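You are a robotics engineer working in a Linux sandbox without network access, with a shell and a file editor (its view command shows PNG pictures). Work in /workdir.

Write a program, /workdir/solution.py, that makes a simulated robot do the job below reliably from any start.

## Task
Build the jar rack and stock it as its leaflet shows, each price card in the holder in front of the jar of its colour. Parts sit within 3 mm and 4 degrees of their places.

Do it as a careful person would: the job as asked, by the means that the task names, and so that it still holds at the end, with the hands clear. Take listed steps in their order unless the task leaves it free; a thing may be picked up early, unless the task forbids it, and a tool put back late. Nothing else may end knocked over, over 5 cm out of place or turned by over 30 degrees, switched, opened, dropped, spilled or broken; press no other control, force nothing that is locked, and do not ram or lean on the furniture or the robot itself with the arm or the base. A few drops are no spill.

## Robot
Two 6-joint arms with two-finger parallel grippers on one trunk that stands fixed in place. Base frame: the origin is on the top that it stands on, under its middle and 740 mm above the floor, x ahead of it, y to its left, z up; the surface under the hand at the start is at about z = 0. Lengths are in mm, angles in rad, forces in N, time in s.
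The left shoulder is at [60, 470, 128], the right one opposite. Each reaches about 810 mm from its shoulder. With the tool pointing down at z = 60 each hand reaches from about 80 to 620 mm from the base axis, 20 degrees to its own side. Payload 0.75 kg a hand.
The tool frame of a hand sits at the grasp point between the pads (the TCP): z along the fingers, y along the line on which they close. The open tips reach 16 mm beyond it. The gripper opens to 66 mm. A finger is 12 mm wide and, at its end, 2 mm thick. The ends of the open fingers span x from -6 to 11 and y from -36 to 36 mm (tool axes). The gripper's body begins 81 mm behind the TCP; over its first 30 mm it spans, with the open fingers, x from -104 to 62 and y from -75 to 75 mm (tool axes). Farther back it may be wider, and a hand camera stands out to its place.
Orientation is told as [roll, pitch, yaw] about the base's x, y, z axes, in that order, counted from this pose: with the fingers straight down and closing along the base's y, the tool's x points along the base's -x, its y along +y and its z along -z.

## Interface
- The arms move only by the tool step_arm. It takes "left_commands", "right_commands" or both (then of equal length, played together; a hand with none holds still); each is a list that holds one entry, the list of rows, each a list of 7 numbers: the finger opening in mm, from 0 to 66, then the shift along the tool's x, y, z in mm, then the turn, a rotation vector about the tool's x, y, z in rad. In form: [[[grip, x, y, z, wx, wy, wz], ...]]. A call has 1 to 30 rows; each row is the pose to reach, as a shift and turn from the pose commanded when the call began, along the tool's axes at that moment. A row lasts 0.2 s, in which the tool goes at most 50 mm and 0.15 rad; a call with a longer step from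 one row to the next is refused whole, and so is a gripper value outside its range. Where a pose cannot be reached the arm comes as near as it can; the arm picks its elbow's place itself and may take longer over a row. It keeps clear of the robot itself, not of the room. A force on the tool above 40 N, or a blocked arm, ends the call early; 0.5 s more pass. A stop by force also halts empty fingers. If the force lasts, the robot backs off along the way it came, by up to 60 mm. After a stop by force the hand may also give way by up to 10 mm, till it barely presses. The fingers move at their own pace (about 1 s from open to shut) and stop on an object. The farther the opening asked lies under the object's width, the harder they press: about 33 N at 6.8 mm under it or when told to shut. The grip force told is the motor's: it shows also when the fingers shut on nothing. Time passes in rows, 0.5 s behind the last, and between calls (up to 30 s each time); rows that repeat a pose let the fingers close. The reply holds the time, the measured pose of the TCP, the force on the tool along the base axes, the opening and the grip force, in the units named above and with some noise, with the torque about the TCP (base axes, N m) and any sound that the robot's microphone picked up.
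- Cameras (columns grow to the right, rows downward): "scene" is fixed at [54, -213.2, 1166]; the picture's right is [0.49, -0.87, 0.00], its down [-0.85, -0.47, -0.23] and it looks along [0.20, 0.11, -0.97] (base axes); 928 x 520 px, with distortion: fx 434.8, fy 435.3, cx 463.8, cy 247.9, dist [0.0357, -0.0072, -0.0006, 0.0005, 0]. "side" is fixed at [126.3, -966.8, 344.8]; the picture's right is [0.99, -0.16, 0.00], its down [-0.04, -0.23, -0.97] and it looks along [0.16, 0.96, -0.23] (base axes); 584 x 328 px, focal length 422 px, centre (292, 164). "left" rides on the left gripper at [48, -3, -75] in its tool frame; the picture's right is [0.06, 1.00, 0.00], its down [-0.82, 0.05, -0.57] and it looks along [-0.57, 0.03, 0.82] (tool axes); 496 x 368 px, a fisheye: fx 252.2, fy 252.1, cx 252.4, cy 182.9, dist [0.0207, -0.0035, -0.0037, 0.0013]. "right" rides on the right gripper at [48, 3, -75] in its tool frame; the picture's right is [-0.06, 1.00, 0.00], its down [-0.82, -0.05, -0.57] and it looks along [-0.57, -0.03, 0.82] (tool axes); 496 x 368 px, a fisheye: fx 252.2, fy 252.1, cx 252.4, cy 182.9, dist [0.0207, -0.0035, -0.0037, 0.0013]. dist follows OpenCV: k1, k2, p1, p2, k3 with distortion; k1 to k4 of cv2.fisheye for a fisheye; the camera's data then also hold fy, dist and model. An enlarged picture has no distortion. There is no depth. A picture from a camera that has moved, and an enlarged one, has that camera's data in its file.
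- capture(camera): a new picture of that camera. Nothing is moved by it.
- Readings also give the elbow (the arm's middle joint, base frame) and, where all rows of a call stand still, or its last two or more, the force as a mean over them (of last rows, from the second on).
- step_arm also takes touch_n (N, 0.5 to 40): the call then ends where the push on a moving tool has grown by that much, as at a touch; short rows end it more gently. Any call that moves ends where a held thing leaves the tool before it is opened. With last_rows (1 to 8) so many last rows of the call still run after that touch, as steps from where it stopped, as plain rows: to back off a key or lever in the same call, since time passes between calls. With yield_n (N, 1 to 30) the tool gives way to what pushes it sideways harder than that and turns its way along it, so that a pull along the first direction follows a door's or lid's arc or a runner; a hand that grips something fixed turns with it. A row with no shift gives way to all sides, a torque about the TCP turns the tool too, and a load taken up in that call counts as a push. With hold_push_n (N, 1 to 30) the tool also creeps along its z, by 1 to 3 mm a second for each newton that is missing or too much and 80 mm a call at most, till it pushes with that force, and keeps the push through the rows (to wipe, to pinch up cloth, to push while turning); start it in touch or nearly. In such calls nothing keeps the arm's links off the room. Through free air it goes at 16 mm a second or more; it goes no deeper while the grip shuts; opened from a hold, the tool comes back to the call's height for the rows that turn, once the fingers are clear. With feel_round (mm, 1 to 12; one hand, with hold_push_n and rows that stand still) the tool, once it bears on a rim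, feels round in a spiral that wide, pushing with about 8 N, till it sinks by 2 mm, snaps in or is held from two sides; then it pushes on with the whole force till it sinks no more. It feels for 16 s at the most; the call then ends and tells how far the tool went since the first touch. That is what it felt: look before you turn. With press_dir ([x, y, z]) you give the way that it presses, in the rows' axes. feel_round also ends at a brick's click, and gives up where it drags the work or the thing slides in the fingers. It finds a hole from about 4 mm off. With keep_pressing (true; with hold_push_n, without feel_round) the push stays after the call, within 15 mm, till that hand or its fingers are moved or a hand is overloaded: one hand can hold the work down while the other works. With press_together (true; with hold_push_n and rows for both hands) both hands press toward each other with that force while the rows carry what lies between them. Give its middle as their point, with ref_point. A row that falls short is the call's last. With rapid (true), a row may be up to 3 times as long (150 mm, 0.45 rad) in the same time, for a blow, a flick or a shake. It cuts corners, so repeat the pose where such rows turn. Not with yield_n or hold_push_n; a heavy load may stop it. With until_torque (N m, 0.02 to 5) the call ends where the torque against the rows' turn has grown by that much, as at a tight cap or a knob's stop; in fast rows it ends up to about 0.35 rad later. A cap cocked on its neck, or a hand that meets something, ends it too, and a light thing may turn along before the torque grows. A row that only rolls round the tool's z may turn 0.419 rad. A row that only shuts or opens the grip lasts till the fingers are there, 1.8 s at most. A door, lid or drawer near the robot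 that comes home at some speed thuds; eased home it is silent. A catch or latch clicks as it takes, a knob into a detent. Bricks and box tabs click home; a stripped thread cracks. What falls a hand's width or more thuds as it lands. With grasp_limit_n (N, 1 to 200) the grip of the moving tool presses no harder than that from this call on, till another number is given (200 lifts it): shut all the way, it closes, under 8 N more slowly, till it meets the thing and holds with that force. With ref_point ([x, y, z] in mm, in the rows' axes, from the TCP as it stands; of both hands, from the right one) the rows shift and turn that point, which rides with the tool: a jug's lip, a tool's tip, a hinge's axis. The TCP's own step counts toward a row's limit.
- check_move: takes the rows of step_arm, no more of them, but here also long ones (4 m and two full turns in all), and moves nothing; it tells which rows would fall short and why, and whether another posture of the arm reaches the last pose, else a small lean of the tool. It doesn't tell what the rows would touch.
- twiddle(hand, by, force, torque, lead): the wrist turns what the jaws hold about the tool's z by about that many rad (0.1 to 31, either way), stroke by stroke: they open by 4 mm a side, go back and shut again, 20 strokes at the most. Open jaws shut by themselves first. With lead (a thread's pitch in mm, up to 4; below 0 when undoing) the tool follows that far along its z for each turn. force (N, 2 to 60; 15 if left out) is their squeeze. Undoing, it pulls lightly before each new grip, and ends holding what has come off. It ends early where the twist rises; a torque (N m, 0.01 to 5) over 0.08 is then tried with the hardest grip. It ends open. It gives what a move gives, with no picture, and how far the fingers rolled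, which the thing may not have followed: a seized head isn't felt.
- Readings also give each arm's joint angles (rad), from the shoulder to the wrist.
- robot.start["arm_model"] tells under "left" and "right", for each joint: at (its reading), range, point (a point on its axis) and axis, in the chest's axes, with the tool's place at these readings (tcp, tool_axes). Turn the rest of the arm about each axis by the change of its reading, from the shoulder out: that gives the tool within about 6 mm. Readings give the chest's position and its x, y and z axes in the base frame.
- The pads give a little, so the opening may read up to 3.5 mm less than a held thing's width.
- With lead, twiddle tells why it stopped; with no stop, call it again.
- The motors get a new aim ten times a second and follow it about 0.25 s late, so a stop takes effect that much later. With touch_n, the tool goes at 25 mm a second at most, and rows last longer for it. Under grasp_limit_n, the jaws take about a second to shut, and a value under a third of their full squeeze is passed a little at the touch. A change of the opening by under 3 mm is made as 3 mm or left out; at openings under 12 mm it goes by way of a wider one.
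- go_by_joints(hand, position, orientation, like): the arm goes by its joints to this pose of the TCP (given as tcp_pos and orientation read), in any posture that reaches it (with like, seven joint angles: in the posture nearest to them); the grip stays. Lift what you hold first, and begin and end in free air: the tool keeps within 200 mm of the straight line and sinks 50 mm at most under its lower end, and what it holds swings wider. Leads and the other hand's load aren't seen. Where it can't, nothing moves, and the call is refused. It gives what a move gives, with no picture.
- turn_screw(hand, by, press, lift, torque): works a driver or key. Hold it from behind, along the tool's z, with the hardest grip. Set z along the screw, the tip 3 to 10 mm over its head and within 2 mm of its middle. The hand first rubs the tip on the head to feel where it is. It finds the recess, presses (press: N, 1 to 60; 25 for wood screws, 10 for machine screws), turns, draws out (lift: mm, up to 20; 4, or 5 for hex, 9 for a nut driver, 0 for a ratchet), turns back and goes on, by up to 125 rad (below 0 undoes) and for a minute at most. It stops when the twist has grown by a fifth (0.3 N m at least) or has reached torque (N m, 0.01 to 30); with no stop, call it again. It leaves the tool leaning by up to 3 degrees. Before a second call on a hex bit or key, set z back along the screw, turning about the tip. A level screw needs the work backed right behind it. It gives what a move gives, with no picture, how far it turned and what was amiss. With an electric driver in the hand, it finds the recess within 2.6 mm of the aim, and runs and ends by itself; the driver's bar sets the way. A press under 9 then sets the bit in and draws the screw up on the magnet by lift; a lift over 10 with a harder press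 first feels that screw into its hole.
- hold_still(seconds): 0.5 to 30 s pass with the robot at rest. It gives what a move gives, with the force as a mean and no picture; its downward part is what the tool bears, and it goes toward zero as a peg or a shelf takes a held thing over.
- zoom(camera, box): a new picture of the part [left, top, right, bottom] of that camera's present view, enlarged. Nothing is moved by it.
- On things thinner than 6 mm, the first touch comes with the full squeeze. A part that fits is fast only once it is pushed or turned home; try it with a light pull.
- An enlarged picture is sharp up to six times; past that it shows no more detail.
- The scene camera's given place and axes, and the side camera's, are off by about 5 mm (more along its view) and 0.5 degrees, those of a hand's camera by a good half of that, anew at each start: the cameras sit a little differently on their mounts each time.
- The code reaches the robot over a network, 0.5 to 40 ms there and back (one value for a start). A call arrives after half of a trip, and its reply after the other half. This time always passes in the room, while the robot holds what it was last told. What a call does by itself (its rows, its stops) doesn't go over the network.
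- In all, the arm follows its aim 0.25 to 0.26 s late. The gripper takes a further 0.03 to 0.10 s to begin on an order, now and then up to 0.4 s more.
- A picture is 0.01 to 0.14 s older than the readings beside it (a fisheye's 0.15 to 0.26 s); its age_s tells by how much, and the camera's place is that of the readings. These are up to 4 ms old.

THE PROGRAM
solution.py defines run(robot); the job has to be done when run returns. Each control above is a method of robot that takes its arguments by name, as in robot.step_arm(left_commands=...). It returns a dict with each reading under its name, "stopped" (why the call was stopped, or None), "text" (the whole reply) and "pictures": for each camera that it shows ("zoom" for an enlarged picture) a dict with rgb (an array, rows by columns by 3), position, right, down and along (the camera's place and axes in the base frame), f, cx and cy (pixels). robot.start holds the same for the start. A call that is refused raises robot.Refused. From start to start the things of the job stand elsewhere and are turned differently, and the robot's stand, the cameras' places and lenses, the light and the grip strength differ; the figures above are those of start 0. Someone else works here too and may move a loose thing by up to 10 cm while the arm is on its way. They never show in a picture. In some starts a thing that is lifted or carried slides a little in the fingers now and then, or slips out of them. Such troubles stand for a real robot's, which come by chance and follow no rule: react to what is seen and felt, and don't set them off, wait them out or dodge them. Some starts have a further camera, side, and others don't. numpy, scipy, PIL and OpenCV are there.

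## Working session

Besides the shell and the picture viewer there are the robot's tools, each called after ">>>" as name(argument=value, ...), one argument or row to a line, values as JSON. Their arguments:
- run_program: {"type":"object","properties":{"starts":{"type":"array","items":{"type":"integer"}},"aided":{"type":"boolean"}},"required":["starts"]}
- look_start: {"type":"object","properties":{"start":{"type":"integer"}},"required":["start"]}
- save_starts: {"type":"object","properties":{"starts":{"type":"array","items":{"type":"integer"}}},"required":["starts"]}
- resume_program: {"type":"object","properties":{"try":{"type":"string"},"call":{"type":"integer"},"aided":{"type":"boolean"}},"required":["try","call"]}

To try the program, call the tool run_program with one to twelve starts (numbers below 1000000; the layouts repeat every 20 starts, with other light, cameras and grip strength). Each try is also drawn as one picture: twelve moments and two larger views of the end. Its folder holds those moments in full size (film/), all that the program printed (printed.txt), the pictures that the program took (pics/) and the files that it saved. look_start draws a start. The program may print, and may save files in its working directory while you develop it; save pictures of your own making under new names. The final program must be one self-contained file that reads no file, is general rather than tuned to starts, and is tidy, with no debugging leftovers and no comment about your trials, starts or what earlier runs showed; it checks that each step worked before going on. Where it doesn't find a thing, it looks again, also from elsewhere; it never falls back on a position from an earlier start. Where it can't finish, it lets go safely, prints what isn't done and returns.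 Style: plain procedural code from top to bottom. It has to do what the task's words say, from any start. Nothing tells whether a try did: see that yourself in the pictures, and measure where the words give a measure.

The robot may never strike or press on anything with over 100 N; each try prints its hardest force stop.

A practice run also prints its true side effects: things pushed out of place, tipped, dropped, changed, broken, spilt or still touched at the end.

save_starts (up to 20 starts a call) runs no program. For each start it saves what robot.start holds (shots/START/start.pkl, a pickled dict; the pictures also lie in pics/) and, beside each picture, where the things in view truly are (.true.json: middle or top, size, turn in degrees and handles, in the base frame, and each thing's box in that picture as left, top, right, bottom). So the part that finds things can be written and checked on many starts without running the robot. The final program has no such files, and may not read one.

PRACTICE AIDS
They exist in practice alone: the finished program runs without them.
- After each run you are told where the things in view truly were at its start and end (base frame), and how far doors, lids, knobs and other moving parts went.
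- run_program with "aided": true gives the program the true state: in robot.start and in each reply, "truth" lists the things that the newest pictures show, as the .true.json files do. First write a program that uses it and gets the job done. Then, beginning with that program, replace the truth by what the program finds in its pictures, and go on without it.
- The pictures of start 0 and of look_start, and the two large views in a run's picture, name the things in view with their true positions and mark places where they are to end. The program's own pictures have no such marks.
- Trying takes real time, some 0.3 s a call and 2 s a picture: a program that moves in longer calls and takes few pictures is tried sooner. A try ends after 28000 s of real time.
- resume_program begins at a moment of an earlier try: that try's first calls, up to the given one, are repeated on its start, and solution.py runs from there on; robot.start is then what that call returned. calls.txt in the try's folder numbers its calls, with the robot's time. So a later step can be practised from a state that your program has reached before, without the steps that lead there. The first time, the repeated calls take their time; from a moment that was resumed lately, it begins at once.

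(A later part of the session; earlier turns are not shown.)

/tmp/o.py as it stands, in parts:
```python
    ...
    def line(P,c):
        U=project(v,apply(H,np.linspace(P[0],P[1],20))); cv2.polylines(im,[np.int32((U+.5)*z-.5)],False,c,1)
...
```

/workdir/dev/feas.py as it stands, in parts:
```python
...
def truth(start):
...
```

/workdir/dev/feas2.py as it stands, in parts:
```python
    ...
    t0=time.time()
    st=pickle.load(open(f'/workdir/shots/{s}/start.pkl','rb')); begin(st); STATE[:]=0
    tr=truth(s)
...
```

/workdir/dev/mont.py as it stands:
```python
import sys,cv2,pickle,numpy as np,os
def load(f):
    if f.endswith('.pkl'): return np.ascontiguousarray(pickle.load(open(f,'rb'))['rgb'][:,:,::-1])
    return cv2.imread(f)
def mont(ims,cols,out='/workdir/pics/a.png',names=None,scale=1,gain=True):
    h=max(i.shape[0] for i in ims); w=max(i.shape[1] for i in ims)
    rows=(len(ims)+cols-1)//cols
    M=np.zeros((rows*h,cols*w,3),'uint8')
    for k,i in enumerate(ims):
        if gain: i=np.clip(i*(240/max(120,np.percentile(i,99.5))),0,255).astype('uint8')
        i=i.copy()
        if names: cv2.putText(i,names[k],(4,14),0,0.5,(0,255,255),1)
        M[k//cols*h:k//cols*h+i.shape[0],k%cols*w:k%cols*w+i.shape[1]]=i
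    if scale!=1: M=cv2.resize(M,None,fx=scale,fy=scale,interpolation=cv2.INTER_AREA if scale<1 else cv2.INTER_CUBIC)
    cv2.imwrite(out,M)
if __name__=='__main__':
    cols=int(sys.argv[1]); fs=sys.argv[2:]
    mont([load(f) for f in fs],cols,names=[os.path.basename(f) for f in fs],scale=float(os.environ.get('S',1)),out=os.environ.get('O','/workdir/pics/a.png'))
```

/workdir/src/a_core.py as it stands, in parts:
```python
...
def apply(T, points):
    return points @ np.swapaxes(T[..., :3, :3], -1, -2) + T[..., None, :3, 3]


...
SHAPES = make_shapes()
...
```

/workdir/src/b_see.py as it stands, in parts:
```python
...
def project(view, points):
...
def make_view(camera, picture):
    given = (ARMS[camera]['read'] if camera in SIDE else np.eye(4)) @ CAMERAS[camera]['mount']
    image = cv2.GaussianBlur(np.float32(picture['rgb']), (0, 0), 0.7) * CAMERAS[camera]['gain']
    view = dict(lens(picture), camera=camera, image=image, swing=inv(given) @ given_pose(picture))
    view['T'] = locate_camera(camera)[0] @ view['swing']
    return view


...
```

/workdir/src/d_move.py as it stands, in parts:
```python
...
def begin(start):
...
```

>>> run_program(
  starts=[1,2,6,10,11,12,18,19],
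  aided=true,
)

```text
start 1: the program ran to its end; ended at 1225 s after 868 calls; force stops 0; side effects: none; picture: runs/029_start1/film.png
truly, at the start (base frame, mm): jar rack base middle [257.0, -76.0, 15.0], turned -174.0 degrees; stepped side panel middle [542.0, 226.0, 104.0], turned -120.0 degrees; stepped side panel middle [506.0, 165.0, 104.0], turned -120.0 degrees; jar shelf middle [133.0, 295.0, 9.0], turned 162.0 degrees; jar shelf middle [346.0, 224.0, 9.0], turned -95.0 degrees; rack sign middle [489.0, -82.0, 36.0], turned -103.0 degrees; red sweet jar middle [338.0, -371.0, 30.0], turned -147.0 degrees; red price card middle [462.0, -433.0, 25.0], turned -83.0 degrees; yellow sweet jar middle [152.0, -269.0, 30.0], turned -115.0 degrees; yellow price card middle [504.0, -428.0, 25.0], turned -83.0 degrees; green sweet jar middle [242.0, -255.0, 30.0], turned -108.0 degrees; green price card middle [446.0, -298.0, 25.0], turned -83.0 degrees; purple sweet jar middle [198.0, -459.0, 30.0], turned -178.0 degrees; purple price card middle [496.0, -360.0, 25.0], turned -83.0 degrees; pink sweet jar middle [326.0, -481.0, 30.0], turned -121.0 degrees; pink price card middle [454.0, -365.0, 25.0], turned -83.0 degrees
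truly, at the end (base frame, mm): jar rack base middle [257.0, -76.0, 15.0], turned -174.0 degrees; stepped side panel middle [136.0, -89.0, 108.0], turned -174.0 degrees; stepped side panel middle [378.0, -64.0, 108.0], turned -174.0 degrees; jar shelf middle [253.0, -32.0, 57.0], turned -174.0 degrees; jar shelf middle [260.0, -97.0, 111.0], turned -174.0 degrees; rack sign middle [263.0, -140.0, 197.0], turned -174.0 degrees; red sweet jar middle [325.0, -31.0, 86.0], turned -172.0 degrees; red price card middle [323.0, -1.0, 73.0], turned -175.0 degrees; yellow sweet jar middle [253.0, -37.0, 86.0], turned -21.0 degrees; yellow price card middle [251.0, -8.0, 73.0], turned -175.0 degrees; green sweet jar middle [182.0, -44.0, 86.0], turned 47.0 degrees; green price card middle [179.0, -15.0, 73.0], turned -174.0 degrees; purple sweet jar middle [331.0, -95.0, 140.0], turned -68.0 degrees; purple price card middle [329.0, -66.0, 127.0], turned -174.0 degrees; pink sweet jar middle [260.0, -103.0, 140.0], turned -71.0 degrees; pink price card middle [257.0, -72.0, 127.0], turned -174.0 degrees
Setback: the panel 1 has slipped out of the fingers.
Setback: the shelf 2 is not where it was.
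Setback: the shelf 2 has slipped out of the fingers.
Setback: the sign has slipped out of the fingers.
Setback: the red jar has slipped out of the fingers.
The rack is built and stocked.

start 2: the program ran to its end; ended at 347 s after 210 calls; force stops 0; side effects: none; picture: runs/029_start2/film.png
truly, at the start (base frame, mm): jar rack base middle [245.0, -20.0, 15.0], turned 157.0 degrees; stepped side panel middle [526.0, 247.0, 104.0], turned -97.0 degrees; stepped side panel middle [517.0, 178.0, 104.0], turned -97.0 degrees; jar shelf middle [326.0, 360.0, 9.0], turned 83.0 degrees; jar shelf middle [581.0, 339.0, 9.0], turned -3.0 degrees; rack sign middle [472.0, -17.0, 36.0], turned -80.0 degrees; red sweet jar middle [320.0, -335.0, 30.0], turned -95.0 degrees; red price card middle [419.0, -382.0, 25.0], turned -100.0 degrees; yellow sweet jar middle [198.0, -248.0, 30.0], turned -125.0 degrees; yellow price card middle [461.0, -389.0, 25.0], turned -100.0 degrees; green sweet jar middle [307.0, -202.0, 30.0], turned -110.0 degrees; green price card middle [442.0, -248.0, 25.0], turned -100.0 degrees; purple sweet jar middle [235.0, -433.0, 30.0], turned -71.0 degrees; purple price card middle [473.0, -322.0, 25.0], turned -100.0 degrees; pink sweet jar middle [312.0, -416.0, 30.0], turned -145.0 degrees; pink price card middle [430.0, -315.0, 25.0], turned -100.0 degrees
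truly, at the end (base frame, mm): jar rack base middle [245.0, -20.0, 15.0], turned 157.0 degrees; stepped side panel middle [132.0, 27.0, 108.0], turned 157.0 degrees; stepped side panel middle [357.0, -67.0, 108.0], turned 157.0 degrees; jar shelf middle [297.0, 102.0, 7.0], turned 158.0 degrees; jar shelf middle [581.0, 339.0, 9.0], turned -3.0 degrees; rack sign middle [472.0, -17.0, 36.0], turned -80.0 degrees; red sweet jar middle [320.0, -335.0, 30.0], turned -95.0 degrees; red price card middle [419.0, -382.0, 25.0], turned -100.0 degrees; yellow sweet jar middle [198.0, -248.0, 30.0], turned -125.0 degrees; yellow price card middle [461.0, -389.0, 25.0], turned -100.0 degrees; green sweet jar middle [307.0, -202.0, 30.0], turned -110.0 degrees; green price card middle [442.0, -248.0, 25.0], turned -100.0 degrees; purple sweet jar middle [235.0, -433.0, 30.0], turned -71.0 degrees; purple price card middle [473.0, -322.0, 25.0], turned -100.0 degrees; pink sweet jar middle [312.0, -416.0, 30.0], turned -145.0 degrees; pink price card middle [430.0, -315.0, 25.0], turned -100.0 degrees
Setback: the panel 2 has slipped out of the fingers.
Setback: the shelf 1 has slipped out of the fingers.
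Setback: the shelf 1 is out of reach.
Setback: the shelf 1 is out of reach.
Setback: the shelf 1 is out of reach.
Setback: the shelf 1 is out of reach.
Setback: the shelf 1 is out of reach.
Giving up: the shelf 1 cannot be put in its place. Not in place: shelf 1, shelf 2, sign, purple card, pink card, blue card, red card, yellow card, green card, purple jar, pink jar, blue jar, red jar, yellow jar, green jar.

start 6: the program ran to its end; ended at 1336 s after 926 calls; force stops 0; side effects: none; picture: runs/029_start6/film.png
truly, at the start (base frame, mm): jar rack base middle [194.0, -120.0, 15.0], turned -75.0 degrees; stepped side panel middle [460.0, 202.0, 104.0], turned -62.0 degrees; stepped side panel middle [493.0, 140.0, 104.0], turned -62.0 degrees; jar shelf middle [299.0, 272.0, 9.0], turned -78.0 degrees; jar shelf middle [140.0, 228.0, 9.0], turned -89.0 degrees; rack sign middle [388.0, -160.0, 36.0], turned -84.0 degrees; red sweet jar middle [340.0, -433.0, 30.0], turned -84.0 degrees; red price card middle [451.0, -485.0, 25.0], turned -92.0 degrees; yellow sweet jar middle [250.0, -334.0, 30.0], turned 162.0 degrees; yellow price card middle [494.0, -486.0, 25.0], turned -92.0 degrees; green sweet jar middle [359.0, -363.0, 30.0], turned -84.0 degrees; green price card middle [455.0, -349.0, 25.0], turned -92.0 degrees; purple sweet jar middle [212.0, -536.0, 30.0], turned -92.0 degrees; purple price card middle [496.0, -419.0, 25.0], turned -92.0 degrees; pink sweet jar middle [348.0, -545.0, 30.0], turned -101.0 degrees; pink price card middle [453.0, -417.0, 25.0], turned -92.0 degrees
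truly, at the end (base frame, mm): jar rack base middle [194.0, -120.0, 15.0], turned -75.0 degrees; stepped side panel middle [226.0, -238.0, 108.0], turned -75.0 degrees; stepped side panel middle [162.0, -2.0, 108.0], turned -75.0 degrees; jar shelf middle [213.0, -114.0, 111.0], turned -75.0 degrees; jar shelf middle [151.0, -132.0, 57.0], turned -75.0 degrees; rack sign middle [255.0, -103.0, 197.0], turned -75.0 degrees; red sweet jar middle [136.0, -62.0, 86.0], turned 23.0 degrees; red price card middle [108.0, -70.0, 73.0], turned -75.0 degrees; yellow sweet jar middle [156.0, -131.0, 86.0], turned 41.0 degrees; yellow price card middle [127.0, -139.0, 73.0], turned -75.0 degrees; green sweet jar middle [174.0, -201.0, 86.0], turned -159.0 degrees; green price card middle [146.0, -208.0, 73.0], turned -75.0 degrees; purple sweet jar middle [198.0, -44.0, 140.0], turned 118.0 degrees; purple price card middle [171.0, -52.0, 127.0], turned -75.0 degrees; pink sweet jar middle [218.0, -112.0, 140.0], turned 50.0 degrees; pink price card middle [190.0, -121.0, 127.0], turned -75.0 degrees
Setback: the panel 1 has slipped out of the fingers.
Setback: the shelf 2 has slipped out of the fingers.
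Setback: the shelf 2 is not where it was.
Setback: the sign has slipped out of the fingers.
Setback: the red card is not where it was.
Setback: the red jar has slipped out of the fingers.
The rack is built and stocked.

start 10: the program ran to its end; ended at 1309 s after 1000 calls; force stops 0; side effects: none; picture: runs/029_start10/film.png
truly, at the start (base frame, mm): jar rack base middle [204.0, -25.0, 15.0], turned 96.0 degrees; stepped side panel middle [502.0, 255.0, 104.0], turned -63.0 degrees; stepped side panel middle [534.0, 192.0, 104.0], turned -63.0 degrees; jar shelf middle [172.0, 292.0, 9.0], turned -101.0 degrees; jar shelf middle [325.0, 352.0, 9.0], turned -71.0 degrees; rack sign middle [420.0, -13.0, 36.0], turned -66.0 degrees; red sweet jar middle [346.0, -294.0, 30.0], turned -90.0 degrees; red price card middle [416.0, -345.0, 25.0], turned -117.0 degrees; yellow sweet jar middle [197.0, -232.0, 30.0], turned -93.0 degrees; yellow price card middle [454.0, -364.0, 25.0], turned -117.0 degrees; green sweet jar middle [311.0, -221.0, 30.0], turned 110.0 degrees; green price card middle [479.0, -224.0, 25.0], turned -117.0 degrees; purple sweet jar middle [104.0, -292.0, 30.0], turned 62.0 degrees; purple price card middle [485.0, -304.0, 25.0], turned -117.0 degrees; pink sweet jar middle [318.0, -425.0, 30.0], turned -100.0 degrees; pink price card middle [447.0, -284.0, 25.0], turned -117.0 degrees
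truly, at the end (base frame, mm): jar rack base middle [204.0, -25.0, 15.0], turned 96.0 degrees; stepped side panel middle [191.0, 96.0, 108.0], turned 96.0 degrees; stepped side panel middle [218.0, -146.0, 108.0], turned 96.0 degrees; jar shelf middle [185.0, -27.0, 111.0], turned 97.0 degrees; jar shelf middle [249.0, -19.0, 57.0], turned 96.0 degrees; rack sign middle [141.0, -32.0, 197.0], turned 96.0 degrees; red sweet jar middle [251.0, -91.0, 86.0], turned 141.0 degrees; red price card middle [281.0, -88.0, 73.0], turned 97.0 degrees; yellow sweet jar middle [244.0, -19.0, 86.0], turned -23.0 degrees; yellow price card middle [273.0, -16.0, 73.0], turned 96.0 degrees; green sweet jar middle [235.0, 53.0, 86.0], turned 12.0 degrees; green price card middle [265.0, 55.0, 73.0], turned 96.0 degrees; purple sweet jar middle [189.0, -99.0, 140.0], turned -51.0 degrees; purple price card middle [218.0, -95.0, 127.0], turned 96.0 degrees; pink sweet jar middle [179.0, -27.0, 140.0], turned -33.0 degrees; pink price card middle [210.0, -25.0, 127.0], turned 96.0 degrees
Setback: the panel 1 has slipped out of the fingers.
Setback: the shelf 1 has slipped out of the fingers.
Setback: the sign has slipped out of the fingers.
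Setback: the yellow jar has slipped out of the fingers.
The rack is built and stocked.

start 11: the program ran to its end; ended at 1197 s after 886 calls; force stops 0; side effects: none; picture: runs/029_start11/film.png
truly, at the start (base frame, mm): jar rack base middle [202.0, -193.0, 15.0], turned 5.0 degrees; stepped side panel middle [517.0, 209.0, 104.0], turned -110.0 degrees; stepped side panel middle [493.0, 143.0, 104.0], turned -110.0 degrees; jar shelf middle [240.0, -1.0, 9.0], turned 7.0 degrees; jar shelf middle [306.0, 224.0, 9.0], turned -87.0 degrees; rack sign middle [537.0, -72.0, 36.0], turned -58.0 degrees; red sweet jar middle [328.0, -405.0, 30.0], turned -85.0 degrees; red price card middle [473.0, -496.0, 25.0], turned -68.0 degrees; yellow sweet jar middle [180.0, -344.0, 30.0], turned -105.0 degrees; yellow price card middle [513.0, -480.0, 25.0], turned -68.0 degrees; green sweet jar middle [405.0, -239.0, 30.0], turned -91.0 degrees; green price card middle [423.0, -369.0, 25.0], turned -68.0 degrees; purple sweet jar middle [225.0, -502.0, 30.0], turned -94.0 degrees; purple price card middle [488.0, -417.0, 25.0], turned -68.0 degrees; pink sweet jar middle [322.0, -529.0, 30.0], turned -103.0 degrees; pink price card middle [448.0, -432.0, 25.0], turned -68.0 degrees
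truly, at the end (base frame, mm): jar rack base middle [202.0, -193.0, 15.0], turned 5.0 degrees; stepped side panel middle [323.0, -182.0, 108.0], turned 5.0 degrees; stepped side panel middle [80.0, -203.0, 108.0], turned 5.0 degrees; jar shelf middle [206.0, -236.0, 57.0], turned 5.0 degrees; jar shelf middle [200.0, -172.0, 111.0], turned 5.0 degrees; rack sign middle [197.0, -129.0, 197.0], turned 5.0 degrees; red sweet jar middle [134.0, -238.0, 86.0], turned 71.0 degrees; red price card middle [137.0, -267.0, 73.0], turned 5.0 degrees; yellow sweet jar middle [205.0, -230.0, 86.0], turned 171.0 degrees; yellow price card middle [208.0, -260.0, 73.0], turned 5.0 degrees; green sweet jar middle [277.0, -225.0, 86.0], turned -116.0 degrees; green price card middle [280.0, -254.0, 73.0], turned 5.0 degrees; purple sweet jar middle [128.0, -174.0, 140.0], turned -118.0 degrees; purple price card middle [130.0, -203.0, 127.0], turned 5.0 degrees; pink sweet jar middle [200.0, -167.0, 140.0], turned -82.0 degrees; pink price card middle [203.0, -197.0, 127.0], turned 5.0 degrees
Setback: the panel 2 has slipped out of the fingers.
Setback: the shelf 1 has slipped out of the fingers.
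Setback: the sign has slipped out of the fingers.
Setback: the blue jar has slipped out of the fingers.
The rack is built and stocked.

start 12: the program ran to its end; ended at 32 s after 23 calls; force stops 0; side effects: none; picture: runs/029_start12/film.png
truly, at the start (base frame, mm): jar rack base middle [213.0, -208.0, 15.0], turned 144.0 degrees; stepped side panel middle [489.0, 109.0, 104.0], turned -69.0 degrees; stepped side panel middle [514.0, 44.0, 104.0], turned -69.0 degrees; jar shelf middle [162.0, 135.0, 9.0], turned -85.0 degrees; jar shelf middle [316.0, 152.0, 9.0], turned -108.0 degrees; rack sign middle [502.0, -178.0, 36.0], turned -68.0 degrees; red sweet jar middle [356.0, -500.0, 30.0], turned -68.0 degrees; red price card middle [448.0, -601.0, 25.0], turned -85.0 degrees; yellow sweet jar middle [227.0, -429.0, 30.0], turned 56.0 degrees; yellow price card middle [491.0, -598.0, 25.0], turned -85.0 degrees; green sweet jar middle [347.0, -407.0, 30.0], turned -111.0 degrees; green price card middle [437.0, -466.0, 25.0], turned -85.0 degrees; purple sweet jar middle [244.0, -616.0, 30.0], turned -69.0 degrees; purple price card middle [485.0, -530.0, 25.0], turned -85.0 degrees; pink sweet jar middle [371.0, -587.0, 30.0], turned -110.0 degrees; pink price card middle [443.0, -534.0, 25.0], turned -85.0 degrees
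truly, at the end (base frame, mm): jar rack base middle [213.0, -208.0, 15.0], turned 144.0 degrees; stepped side panel middle [489.0, 109.0, 104.0], turned -69.0 degrees; stepped side panel middle [514.0, 44.0, 104.0], turned -69.0 degrees; jar shelf middle [162.0, 135.0, 9.0], turned -85.0 degrees; jar shelf middle [316.0, 152.0, 9.0], turned -108.0 degrees; rack sign middle [502.0, -178.0, 36.0], turned -68.0 degrees; red sweet jar middle [356.0, -500.0, 30.0], turned -68.0 degrees; red price card middle [448.0, -601.0, 25.0], turned -85.0 degrees; yellow sweet jar middle [227.0, -429.0, 30.0], turned 56.0 degrees; yellow price card middle [491.0, -598.0, 25.0], turned -85.0 degrees; green sweet jar middle [347.0, -407.0, 30.0], turned -111.0 degrees; green price card middle [437.0, -466.0, 25.0], turned -85.0 degrees; purple sweet jar middle [244.0, -616.0, 30.0], turned -69.0 degrees; purple price card middle [485.0, -530.0, 25.0], turned -85.0 degrees; pink sweet jar middle [371.0, -587.0, 30.0], turned -110.0 degrees; pink price card middle [443.0, -534.0, 25.0], turned -85.0 degrees
Giving up: no free way for the right hand. Not in place: panel 2, panel 1, shelf 1, shelf 2, sign, purple card, pink card, blue card, red card, yellow card, green card, purple jar, pink jar, blue jar, red jar, yellow jar, green jar.

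start 18: the program ran to its end; ended at 417 s after 270 calls; force stops 0; side effects: none; picture: runs/029_start18/film.png
truly, at the start (base frame, mm): jar rack base middle [226.0, -27.0, 15.0], turned 61.0 degrees; stepped side panel middle [478.0, 256.0, 104.0], turned -63.0 degrees; stepped side panel middle [510.0, 193.0, 104.0], turned -63.0 degrees; jar shelf middle [218.0, 369.0, 9.0], turned 79.0 degrees; jar shelf middle [323.0, 335.0, 9.0], turned -89.0 degrees; rack sign middle [456.0, -79.0, 36.0], turned -77.0 degrees; red sweet jar middle [339.0, -308.0, 30.0], turned -92.0 degrees; red price card middle [402.0, -405.0, 25.0], turned -93.0 degrees; yellow sweet jar middle [242.0, -242.0, 30.0], turned -87.0 degrees; yellow price card middle [444.0, -407.0, 25.0], turned -93.0 degrees; green sweet jar middle [318.0, -245.0, 30.0], turned -90.0 degrees; green price card middle [409.0, -269.0, 25.0], turned -93.0 degrees; purple sweet jar middle [199.0, -334.0, 30.0], turned -61.0 degrees; purple price card middle [448.0, -339.0, 25.0], turned -93.0 degrees; pink sweet jar middle [253.0, -421.0, 30.0], turned -86.0 degrees; pink price card middle [405.0, -337.0, 25.0], turned -93.0 degrees
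truly, at the end (base frame, mm): jar rack base middle [226.0, -27.0, 15.0], turned 61.0 degrees; stepped side panel middle [285.0, 80.0, 108.0], turned 61.0 degrees; stepped side panel middle [167.0, -134.0, 108.0], turned 61.0 degrees; jar shelf middle [342.0, -93.0, 13.0], turned 59.0 degrees; jar shelf middle [265.0, -47.0, 57.0], turned 61.0 degrees; rack sign middle [458.0, -78.0, 36.0], turned -79.0 degrees; red sweet jar middle [339.0, -308.0, 30.0], turned -92.0 degrees; red price card middle [402.0, -405.0, 25.0], turned -93.0 degrees; yellow sweet jar middle [242.0, -242.0, 30.0], turned -87.0 degrees; yellow price card middle [444.0, -407.0, 25.0], turned -93.0 degrees; green sweet jar middle [318.0, -245.0, 30.0], turned -90.0 degrees; green price card middle [409.0, -269.0, 25.0], turned -93.0 degrees; purple sweet jar middle [199.0, -334.0, 30.0], turned -61.0 degrees; purple price card middle [448.0, -339.0, 25.0], turned -93.0 degrees; pink sweet jar middle [253.0, -421.0, 30.0], turned -86.0 degrees; pink price card middle [405.0, -337.0, 25.0], turned -93.0 degrees
Setback: the panel 2 has slipped out of the fingers.
Setback: the shelf 2 has slipped out of the fingers.
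Setback: the shelf 2 is out of reach.
Setback: the shelf 2 is out of reach.
Setback: the shelf 2 is out of reach.
Setback: the shelf 2 is out of reach.
Setback: the shelf 2 is out of reach.
Giving up: the shelf 2 cannot be put in its place. Not in place: shelf 2, sign, purple card, pink card, blue card, red card, yellow card, green card, purple jar, pink jar, blue jar, red jar, yellow jar, green jar.

start 19: the program ran to its end; ended at 32 s after 25 calls; force stops 0; side effects: none; picture: runs/029_start19/film.png
truly, at the start (base frame, mm): jar rack base middle [208.0, -196.0, 15.0], turned 166.0 degrees; stepped side panel middle [502.0, 108.0, 104.0], turned -86.0 degrees; stepped side panel middle [506.0, 39.0, 104.0], turned -86.0 degrees; jar shelf middle [221.0, 133.0, 9.0], turned -79.0 degrees; jar shelf middle [341.0, 154.0, 9.0], turned -97.0 degrees; rack sign middle [437.0, -204.0, 36.0], turned -83.0 degrees; red sweet jar middle [353.0, -501.0, 30.0], turned -104.0 degrees; red price card middle [441.0, -620.0, 25.0], turned -82.0 degrees; yellow sweet jar middle [374.0, -357.0, 30.0], turned -61.0 degrees; yellow price card middle [483.0, -614.0, 25.0], turned -82.0 degrees; green sweet jar middle [238.0, -391.0, 30.0], turned -104.0 degrees; green price card middle [422.0, -486.0, 25.0], turned -82.0 degrees; purple sweet jar middle [163.0, -590.0, 30.0], turned 71.0 degrees; purple price card middle [474.0, -547.0, 25.0], turned -82.0 degrees; pink sweet jar middle [320.0, -623.0, 30.0], turned -95.0 degrees; pink price card middle [431.0, -553.0, 25.0], turned -82.0 degrees
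truly, at the end (base frame, mm): jar rack base middle [208.0, -196.0, 15.0], turned 166.0 degrees; stepped side panel middle [502.0, 108.0, 104.0], turned -86.0 degrees; stepped side panel middle [506.0, 39.0, 104.0], turned -86.0 degrees; jar shelf middle [221.0, 133.0, 9.0], turned -79.0 degrees; jar shelf middle [341.0, 154.0, 9.0], turned -97.0 degrees; rack sign middle [437.0, -204.0, 36.0], turned -83.0 degrees; red sweet jar middle [353.0, -501.0, 30.0], turned -104.0 degrees; red price card middle [441.0, -620.0, 25.0], turned -82.0 degrees; yellow sweet jar middle [374.0, -357.0, 30.0], turned -61.0 degrees; yellow price card middle [483.0, -614.0, 25.0], turned -82.0 degrees; green sweet jar middle [238.0, -391.0, 30.0], turned -104.0 degrees; green price card middle [422.0, -486.0, 25.0], turned -82.0 degrees; purple sweet jar middle [163.0, -590.0, 30.0], turned 71.0 degrees; purple price card middle [474.0, -547.0, 25.0], turned -82.0 degrees; pink sweet jar middle [320.0, -623.0, 30.0], turned -95.0 degrees; pink price card middle [431.0, -553.0, 25.0], turned -82.0 degrees
Giving up: no free way for the right hand. Not in place: panel 2, panel 1, shelf 1, shelf 2, sign, purple card, pink card, blue card, red card, yellow card, green card, purple jar, pink jar, blue jar, red jar, yellow jar, green jar.
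```

```bash
cd /workdir; for s in 12 19; do tail -8 runs/029_start$s/log.txt | cut -c1-200; tail -4 runs/029_start$s/calls.txt; done; for s in 1 2 6 10 11 18; do echo == $s; grep "SCRIPTED\|found\|SETBACK\|plan.*inf" runs/029_start$s/log.txt | cut -c1-120 | head -24; done; python3 dev/chk.py 029
```

```text
  10   17 find shelf 2 0.69/245 0.88/183
  11   19 find shelf 1 0.52/306 0.92/283
  12   21 find blue jar 0.71/31
  13   22 find red jar 0.63/34
  14   24 find yellow jar 0.89/34
  15   26 find green jar 0.57/34
  23   41 GIVE UP no free way for the right hand
  23   41 END robot 37 s, cpu 4 s
20 26.5 s step_arm
21 26.5 s capture
22 29.3 s step_arm
23 32.0 s step_arm
  12   21 find purple jar 0.16/29
  13   22 find blue jar 0.57/29
  14   24 find red jar 0.73/28
  15   25 find yellow jar 0.87/30
  16   26 find green jar 0.56/30
  20   33 find purple jar 0.27/29
  25   43 GIVE UP no free way for the right hand
  25   43 END robot 39 s, cpu 4 s
22 26.7 s step_arm
23 26.7 s capture
24 29.5 s step_arm
25 32.3 s step_arm
== 1
 117  176 SCRIPTED DROP panel 1 3 [138.7 -87.1  36.9]
 119  178 SETBACK the panel 1 has slipped out of the fingers check_load
 129  196 found panel 1 True base [137.4 -86.3  14.7] 0.38
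 179  251 SETBACK the shelf 2 is not where it was take
 200  274 SCRIPTED DROP shelf 2 1 [343.5 226.8  56. ]
 202  275 SETBACK the shelf 2 has slipped out of the fingers check_load
 216  293 found shelf 2 True None [350.7 298.7  -0.4] 0.34
 299  391 SCRIPTED DROP sign 2 [ 264.2 -139.5  230. ]
 301  392 SETBACK the sign has slipped out of the fingers check_load
 306  399 found sign True base [ 263.7 -140.8  173.8] 1.20
 762  890 SCRIPTED DROP red jar 3 [327.  -29.4  65.3]
 764  891 SETBACK the red jar has slipped out of the fingers check_load
 772  904 found red jar True shelf 1 [327.1 -26.7  52.6] 4.70
== 2
  74  113 SCRIPTED DROP panel 2 1 [512.3 178.3  62.5]
  76  114 SETBACK the panel 2 has slipped out of the fingers check_load
  83  129 found panel 2 True panel stand [513.1 180.   11.1] 0.08
 177  253 SCRIPTED DROP shelf 1 2 [266.3  39.6  97.8]
 179  254 SETBACK the shelf 1 has slipped out of the fingers check_load
 196  280 found shelf 1 True None [296.2 103.9  17.6] 176.78
 196  280 plan shelf 1 inf None None
 196  280 SETBACK the shelf 1 is out of reach deliver
 201  288 plan shelf 1 inf None None
 201  288 SETBACK the shelf 1 is out of reach deliver
 204  290 plan shelf 1 inf None None
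 204  290 SETBACK the shelf 1 is out of reach deliver
 207  293 plan shelf 1 inf None None
 207  293 SETBACK the shelf 1 is out of reach deliver
 210  296 plan shelf 1 inf None None
 210  296 SETBACK the shelf 1 is out of reach deliver
== 6
 116  200 SCRIPTED DROP panel 1 2 [379.6 138.4 103.4]
 118  201 SETBACK the panel 1 has slipped out of the fingers check_load
 134  229 found panel 1 True None [450.7 132.8  33.7] 97.44
 134  229 plan panel 1 inf None None
 238  358 SCRIPTED DROP shelf 2 1 [300.3 273.2  54.1]
 240  360 SETBACK the shelf 2 has slipped out of the fingers check_load
 245  366 found shelf 2 True None [301.5 273.5  -0. ] 0.01
 250  373 SETBACK the shelf 2 is not where it was take
 322  459 SCRIPTED DROP sign 3 [ 254.2 -103.5  205.2]
 324  459 SETBACK the sign has slipped out of the fingers check_load
 331  470 found sign True base [ 254.7 -102.4  168.8] 0.08
 456  613 SETBACK the red card is not where it was take
 464  624 found red card True card stand [ 443.  -485.8    8.9] 7.01
 712  913 SCRIPTED DROP red jar 2 [136.5 -61.7 118.1]
 714  914 SETBACK the red jar has slipped out of the fingers check_load
 722  930 found red jar True shelf 1 [134.5 -60.   52.5] 3.40
== 10
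 140  215 SCRIPTED DROP panel 1 3 [190.8  95.6  34.7]
 142  216 SETBACK the panel 1 has slipped out of the fingers check_load
 155  233 found panel 1 True base [188.5  95.   13.9] 0.08
 177  262 SCRIPTED DROP shelf 1 1 [321.  349.8  53.8]
 179  263 SETBACK the shelf 1 has slipped out of the fingers check_load
 183  268 found shelf 1 True None [322.1 350.   -0. ] 0.05
 278  383 SCRIPTED DROP sign 2 [137.4 -34.4 230.8]
 280  385 SETBACK the sign has slipped out of the fingers check_load
 285  392 found sign True base [139.9 -35.8 169.3] 0.47
 800  969 SCRIPTED DROP yellow jar 2 [242.3 -21.2 118.6]
 802  970 SETBACK the yellow jar has slipped out of the fingers check_load
 810  981 found yellow jar True shelf 1 [235.4 -20.3  51.8] 7.24
== 11
  79  128 SCRIPTED DROP panel 2 1 [495.5 146.6  62.2]
  81  130 SETBACK the panel 2 has slipped out of the fingers check_load
  89  144 found panel 2 True panel stand [494.4 146.4   8.3] 0.31
 225  309 SCRIPTED DROP shelf 1 3 [ 208.1 -234.    67.2]
 227  310 SETBACK the shelf 1 has slipped out of the fingers check_load
 233  320 found shelf 1 True base [ 209.6 -234.4   48.3] 0.55
 319  424 SCRIPTED DROP sign 1 [540.5 -67.6  55.9]
 321  426 SETBACK the sign has slipped out of the fingers check_load
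 328  438 found sign True sign stand [540.2 -66.7   8. ] 1.80
 723  858 SCRIPTED DROP blue jar 1 [ 212.5 -431.8   77.5]
 725  859 SETBACK the blue jar has slipped out of the fingers check_load
 738  873 found blue jar True None [ 211.4 -410.6    0.3] 9.72
== 18
  80  132 SCRIPTED DROP panel 2 2 [265.3  -8.2 102.5]
  82  133 SETBACK the panel 2 has slipped out of the fingers check_load
  97  160 found panel 2 True None [258.2  16.3  26.2] 89.73
  97  160 plan panel 2 inf None None
 239  332 SCRIPTED DROP shelf 2 2 [222.4 -29.1 153.9]
 241  334 SETBACK the shelf 2 has slipped out of the fingers check_load
 256  355 found shelf 2 True None [339.  -99.7  12.6] 173.73
 256  355 plan shelf 2 inf None None
 256  355 SETBACK the shelf 2 is out of reach deliver
 261  362 plan shelf 2 inf None None
 261  362 SETBACK the shelf 2 is out of reach deliver
 264  365 plan shelf 2 inf None None
 264  365 SETBACK the shelf 2 is out of reach deliver
 267  367 plan shelf 2 inf None None
 267  367 SETBACK the shelf 2 is out of reach deliver
 270  370 plan shelf 2 inf None None
 270  370 SETBACK the shelf 2 is out of reach deliver
029_start1 max off 1.9 tilts [] []
029_start10 max off 2.9 tilts [('yellow pri', 2), ('green pric', 3), ('purple pri', 2)] [('yellow sweet jar', np.float64(2.6), 0), ('purple sweet jar', np.float64(2.9), 0), ('purple price card', np.float64(2.6), 0.0)]
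029_start11 max off 1.5 tilts [] []
029_start12 max off 507.0 tilts [('red price ', 4), ('yellow pri', 4), ('green pric', 4), ('purple pri', 4), ('pink price', 4)] [('stepped side panel', np.float64(427.3), 147.0), ('stepped side panel', np.float64(381.7), 147.0), ('jar shelf', np.float64(320.7), 131.0), ('jar shelf', np.float64(337.2), 108.0), ('rack sign', np.float64(373.0), 148.0), ('red sweet jar', np.float64(292.9), 0), ('red price card', np.float64(430.9), 131.0), ('yellow sweet jar', np.float64(258.3), 0), ('yellow price card', np.float64(507.0), 131.0), ('green sweet jar', np.float64(325.7), 0), ('green price card', np.float64(432.8), 131.0), ('purple sweet jar', np.float64(362.2), 0), ('purple price card', np.float64(367.6), 131.0), ('pink sweet jar', np.float64(412.8), 0), ('pink price card', np.float64(413.0), 131.0)]
029_start18 max off 423.8 tilts [('jar shelf', 8), ('red price ', 4), ('yellow pri', 4), ('green pric', 4), ('purple pri', 4), ('pink price', 4)] [('jar shelf', np.float64(99.9), 2.0), ('rack sign', np.float64(339.7), 140.0), ('red sweet jar', np.float64(236.4), 0), ('red price card', np.float64(323.5), 154.0), ('yellow sweet jar', np.float64(204.8), 0), ('yellow price card', np.float64(384.3), 154.0), ('green sweet jar', np.float64(269.2), 0), ('green price card', np.float64(289.9), 154.0), ('purple sweet jar', np.float64(280.5), 0), ('purple price card', np.float64(368.0), 154.0), ('pink sweet jar', np.float64(423.8), 0), ('pink price card', np.float64(368.7), 154.0)]
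029_start19 max off 550.9 tilts [('red price ', 4), ('yellow pri', 4), ('green pric', 4), ('purple pri', 4), ('pink price', 4)] [('stepped side panel', np.float64(376.9), 108.0), ('stepped side panel', np.float64(319.7), 108.0), ('jar shelf', np.float64(290.6), 115.0), ('jar shelf', np.float64(334.6), 97.0), ('rack sign', np.float64(297.5), 111.0), ('red sweet jar', np.float64(336.2), 0), ('red price card', np.float64(497.3), 112.0), ('yellow sweet jar', np.float64(258.8), 0), ('yellow price card', np.float64(550.9), 112.0), ('green sweet jar', np.float64(271.4), 0), ('green price card', np.float64(461.9), 112.0), ('purple sweet jar', np.float64(384.2), 0), ('purple price card', np.float64(403.0), 112.0), ('pink sweet jar', np.float64(433.3), 0), ('pink price card', np.float64(435.9), 112.0)]
029_start2 max off 473.9 tilts [('jar shelf', 175), ('red price ', 4), ('yellow pri', 4), ('green pric', 4), ('purple pri', 4), ('pink price', 4)] [('jar shelf', np.float64(102.0), 1.0), ('jar shelf', np.float64(453.5), 160.0), ('rack sign', np.float64(305.2), 123.0), ('red sweet jar', np.float64(327.1), 0), ('red price card', np.float64(407.6), 103.0), ('yellow sweet jar', np.float64(276.3), 0), ('yellow price card', np.float64(473.9), 103.0), ('green sweet jar', np.float64(276.1), 0), ('green price card', np.float64(400.0), 103.0), ('purple sweet jar', np.float64(383.4), 0), ('purple price card', np.float64(336.3), 103.0), ('pink sweet jar', np.float64(395.9), 0), ('pink price card', np.float64(365.1), 103.0)]
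029_start6 max off 2.7 tilts [] [('red sweet jar', np.float64(2.7), 0)]
```

```bash
cd /workdir; ls runs/029_start12/pics | tr '\n' ' '; cat dev/tdet.py; S=0.8 python3 dev/mont.py 2 runs/029_start12/pics/001_scene.png $(ls runs/029_start12/pics/*scene.png | tail -n 2) runs/029_start19/pics/001_scene.png $(ls runs/029_start19/pics/*scene.png | tail -n 2)
```

```text
000_left.json 000_left.png 000_right.json 000_right.png 000_scene.json 000_scene.png 000_side.json 000_side.png 006_scene.json 006_scene.png 007_zoom.json 007_zoom.png 008_zoom.json 008_zoom.png 009_zoom.json 009_zoom.png 010_zoom.json 010_zoom.png 011_zoom.json 011_zoom.png 012_zoom.json 012_zoom.png 013_zoom.json 013_zoom.png 014_zoom.json 014_zoom.png 015_zoom.json 015_zoom.png 016_zoom.json 016_zoom.png 020_scene.json 020_scene.png 024_scene.json 024_scene.png from rp import *
runs=sorted(glob.glob('/workdir/runs/024_*'))
for r in runs:
    s=int(r.split('start')[1]); run=os.path.basename(r)
    st=pickle.load(open(f'/workdir/shots/{s%20}/start.pkl','rb')); begin(st); tr=truth(s%20)
    f=sorted(glob.glob(r+'/pics/00[1-9]_scene.png'))[0]; p=json.load(open(f[:-3]+'json')); p['rgb']=cv2.imread(f)[:,:,::-1]
    for h in SIDE: ARMS[h]['q']=unchain(h,shifted(parking(h),UP*30))[0]
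    v=make_view('scene',p); line=''
    [put(n,None,tr[n],ON_TABLE) for n in ('panel 1','panel 2','panel stand','card stand','sign stand')]; T=tr['base']@flat(0,-79.3); print([(round(k[0],2),int(np.hypot(k[1]-T[0,3],k[2]-T[1,3]))) for k in patches(v,[],410,*BASE_STRIP)]); continue
    for n,sp in FOOTPRINT.items():
        ks=patches(v,[],410,*sp)
        for m in [m for m in tr if m==n or (n=='shelf' and 'shelf' in m)]:
            T=tr[m]; yaw=np.arctan2(T[1,0],T[0,0])
            hit=[i for i,k in enumerate(ks) if np.hypot(k[1]-T[0,3],k[2]-T[1,3])<30 and (sp[1]==sp[2] or abs(np.sin(k[3]-yaw))<0.15)]
            line+=' %s:'%m[:3]+('%d/%.0f'%(hit[0],ks[hit[0]][0]*10) if hit else '---')
    print(s,line,flush=True)[ WARN:0@0.006] global loadsave.cpp:275 findDecoder imread_('runs/029_start12/pics/001_scene.png'): can't open/read file: check file path/integrity
[ WARN:0@0.037] global loadsave.cpp:275 findDecoder imread_('runs/029_start19/pics/001_scene.png'): can't open/read file: check file path/integrity
Traceback (most recent call last):
  File "/workdir/dev/mont.py", line 18, in <module>
    mont([load(f) for f in fs],cols,names=[os.path.basename(f) for f in fs],scale=float(os.environ.get('S',1)),out=os.environ.get('O','/workdir/pics/a.png'))
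    ~~~~^^^^^^^^^^^^^^^^^^^^^^^^^^^^^^^^^^^^^^^^^^^^^^^^^^^^^^^^^^^^^^^^^^^^^^^^^^^^^^^^^^^^^^^^^^^^^^^^^^^^^^^^^^^^^^^^^^^^^^^^^^^^^^^^^^^^^^^^^^^^^^^^^^^^^
  File "/workdir/dev/mont.py", line 6, in mont
    h=max(i.shape[0] for i in ims); w=max(i.shape[1] for i in ims)
  File "/workdir/dev/mont.py", line 6, in <genexpr>
    h=max(i.shape[0] for i in ims); w=max(i.shape[1] for i in ims)
          ^^^^^^^
AttributeError: 'NoneType' object has no attribute 'shape'
```

View /workdir/pics/a.png

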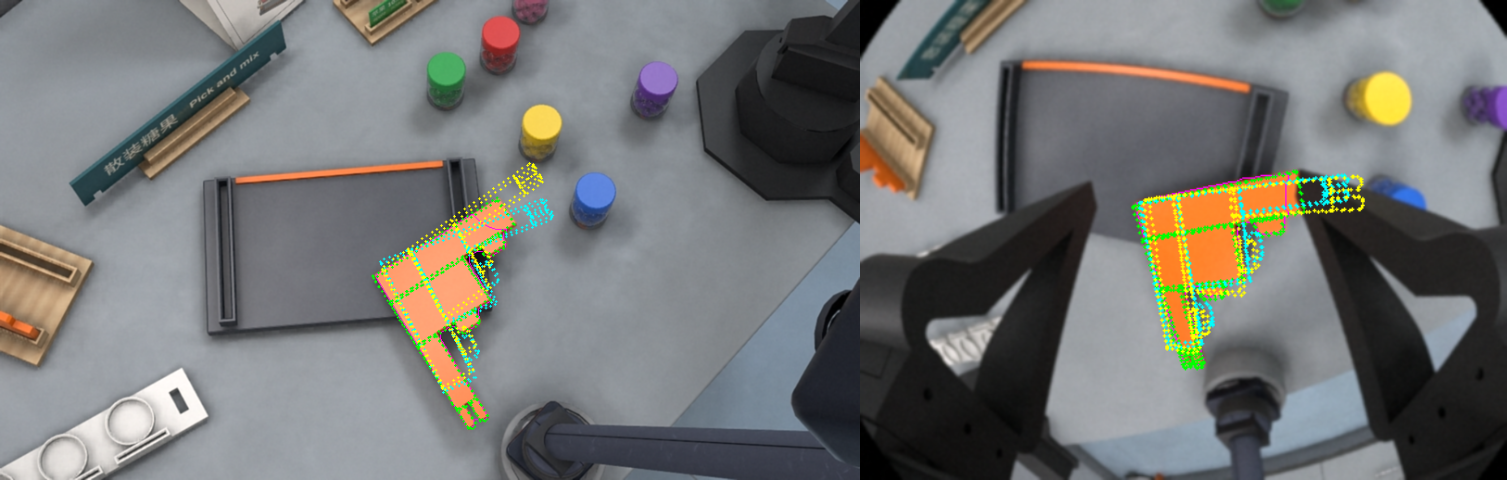

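```bash
cd /workdir; S=0.8 python3 dev/mont.py 2 runs/029_start12/pics/{006,020,024}_scene.png $(ls runs/029_start19/pics/*scene.png | tail -n 3); grep -h "find" runs/029_start12/log.txt | cut -c1-80
```

```text
   6    8 find panel stand 0.47/208 0.68/287
   7   10 find card stand 0.61/337
   8   12 find sign stand 0.87/356
   9   15 find base 0.74/345 0.37/392
  10   17 find shelf 2 0.69/245 0.88/183
  11   19 find shelf 1 0.52/306 0.92/283
  12   21 find blue jar 0.71/31
  13   22 find red jar 0.63/34
  14   24 find yellow jar 0.89/34
  15   26 find green jar 0.57/34
```

View /workdir/pics/a.png

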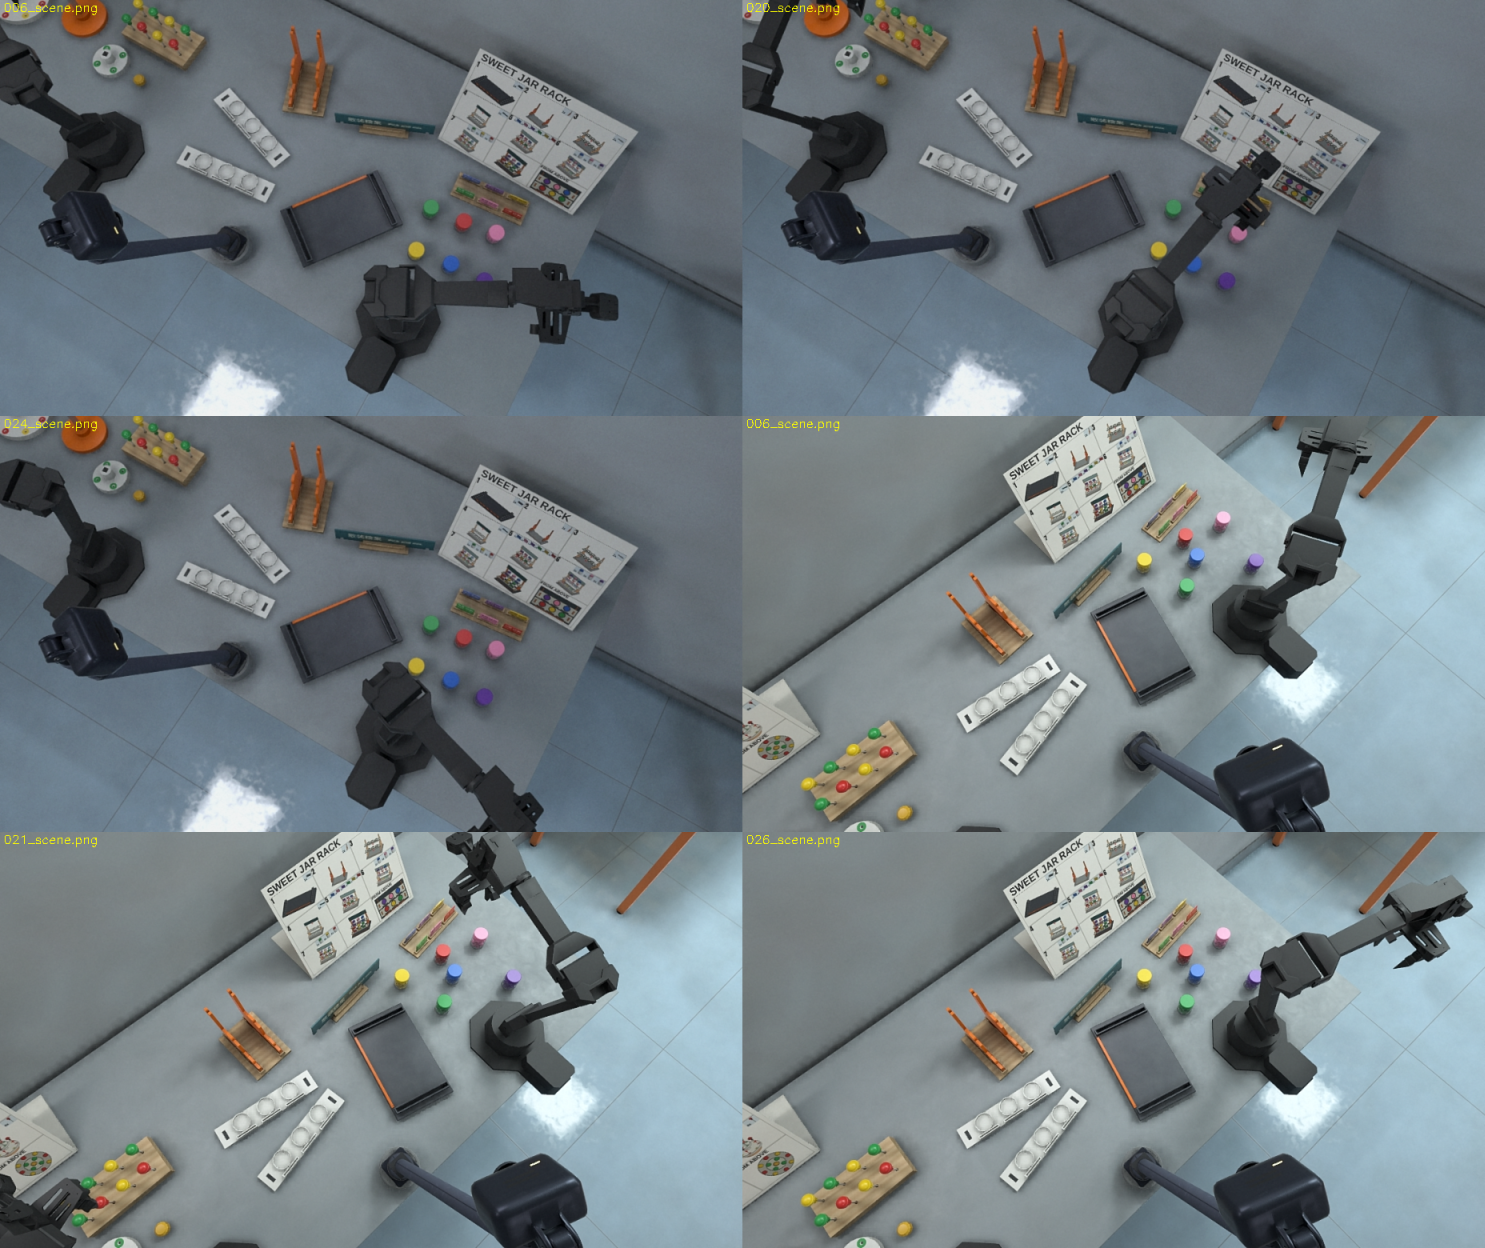

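```bash
cd /workdir/dev; cat common.py | head -60; cat > ortho.py <<'E'
from rp import *
ims=[]
for s in map(int,sys.argv[1:]):
    st=pickle.load(open(f'/workdir/shots/{s}/start.pkl','rb')); begin(st)
    v=make_view('scene',st['pictures']['scene'])
    X=np.stack(np.meshgrid(np.arange(800,-100,-3.),np.arange(1000,-900,-3.),[0.],indexing='ij'),-1)[:,:,0]
    im=np.ascontiguousarray(np.clip(cv2.remap(v['image'],np.float32(project(v,X)),None,cv2.INTER_LINEAR)*1.4,0,255).astype('uint8')[:,:,::-1])
    for y in (-750,-570,0,410,450,540): cv2.line(im,((1000-y)//3,0),((1000-y)//3,300),(0,255,255),1)
    cv2.putText(im,str(s),(5,290),0,0.6,(0,255,0),2); ims.append(im)
cv2.imwrite('/workdir/pics/a.png',np.vstack([np.hstack(ims[i:i+2]) for i in range(0,len(ims),2)]))
for s in range(20):
    tr=truth(s); H=np.vstack([apply(T,SHAPES[n]['hull']) for n,T in tr.items()]); print(s,H[:,1].min().round(),H[:,1].max().round(),H[:,0].max().round(),end=' | ')
E
python3 ortho.py 12 19 11 6 1 2 0 4
```

```text
import sys,time,glob,json,pickle,os
sys.path.insert(0,'/workdir/dev')
from mont import mont
for f in sorted(glob.glob('/workdir/src/[a-z]_*.py')): exec(compile(open(f).read(),f,'exec'))
np.set_printoptions(linewidth=200,suppress=True,precision=2)
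_s=open('/workdir/dev/feas.py').read(); exec(_s[_s.index('def truth'):_s.index('if __name__')])
0 -402.0 534.0 618.0 | 1 -501.0 366.0 625.0 | 2 -453.0 502.0 722.0 | 3 -548.0 370.0 655.0 | 4 -423.0 530.0 631.0 | 5 -445.0 545.0 619.0 | 6 -565.0 413.0 578.0 | 7 -424.0 501.0 626.0 | 8 -456.0 519.0 643.0 | 9 -474.0 416.0 607.0 | 10 -445.0 491.0 619.0 | 11 -549.0 365.0 613.0 | 12 -637.0 294.0 600.0 | 13 -445.0 516.0 607.0 | 14 -406.0 446.0 593.0 | 15 -531.0 304.0 663.0 | 16 -398.0 526.0 558.0 | 17 -455.0 484.0 590.0 | 18 -442.0 512.0 595.0 | 19 -656.0 296.0 591.0 | 
```

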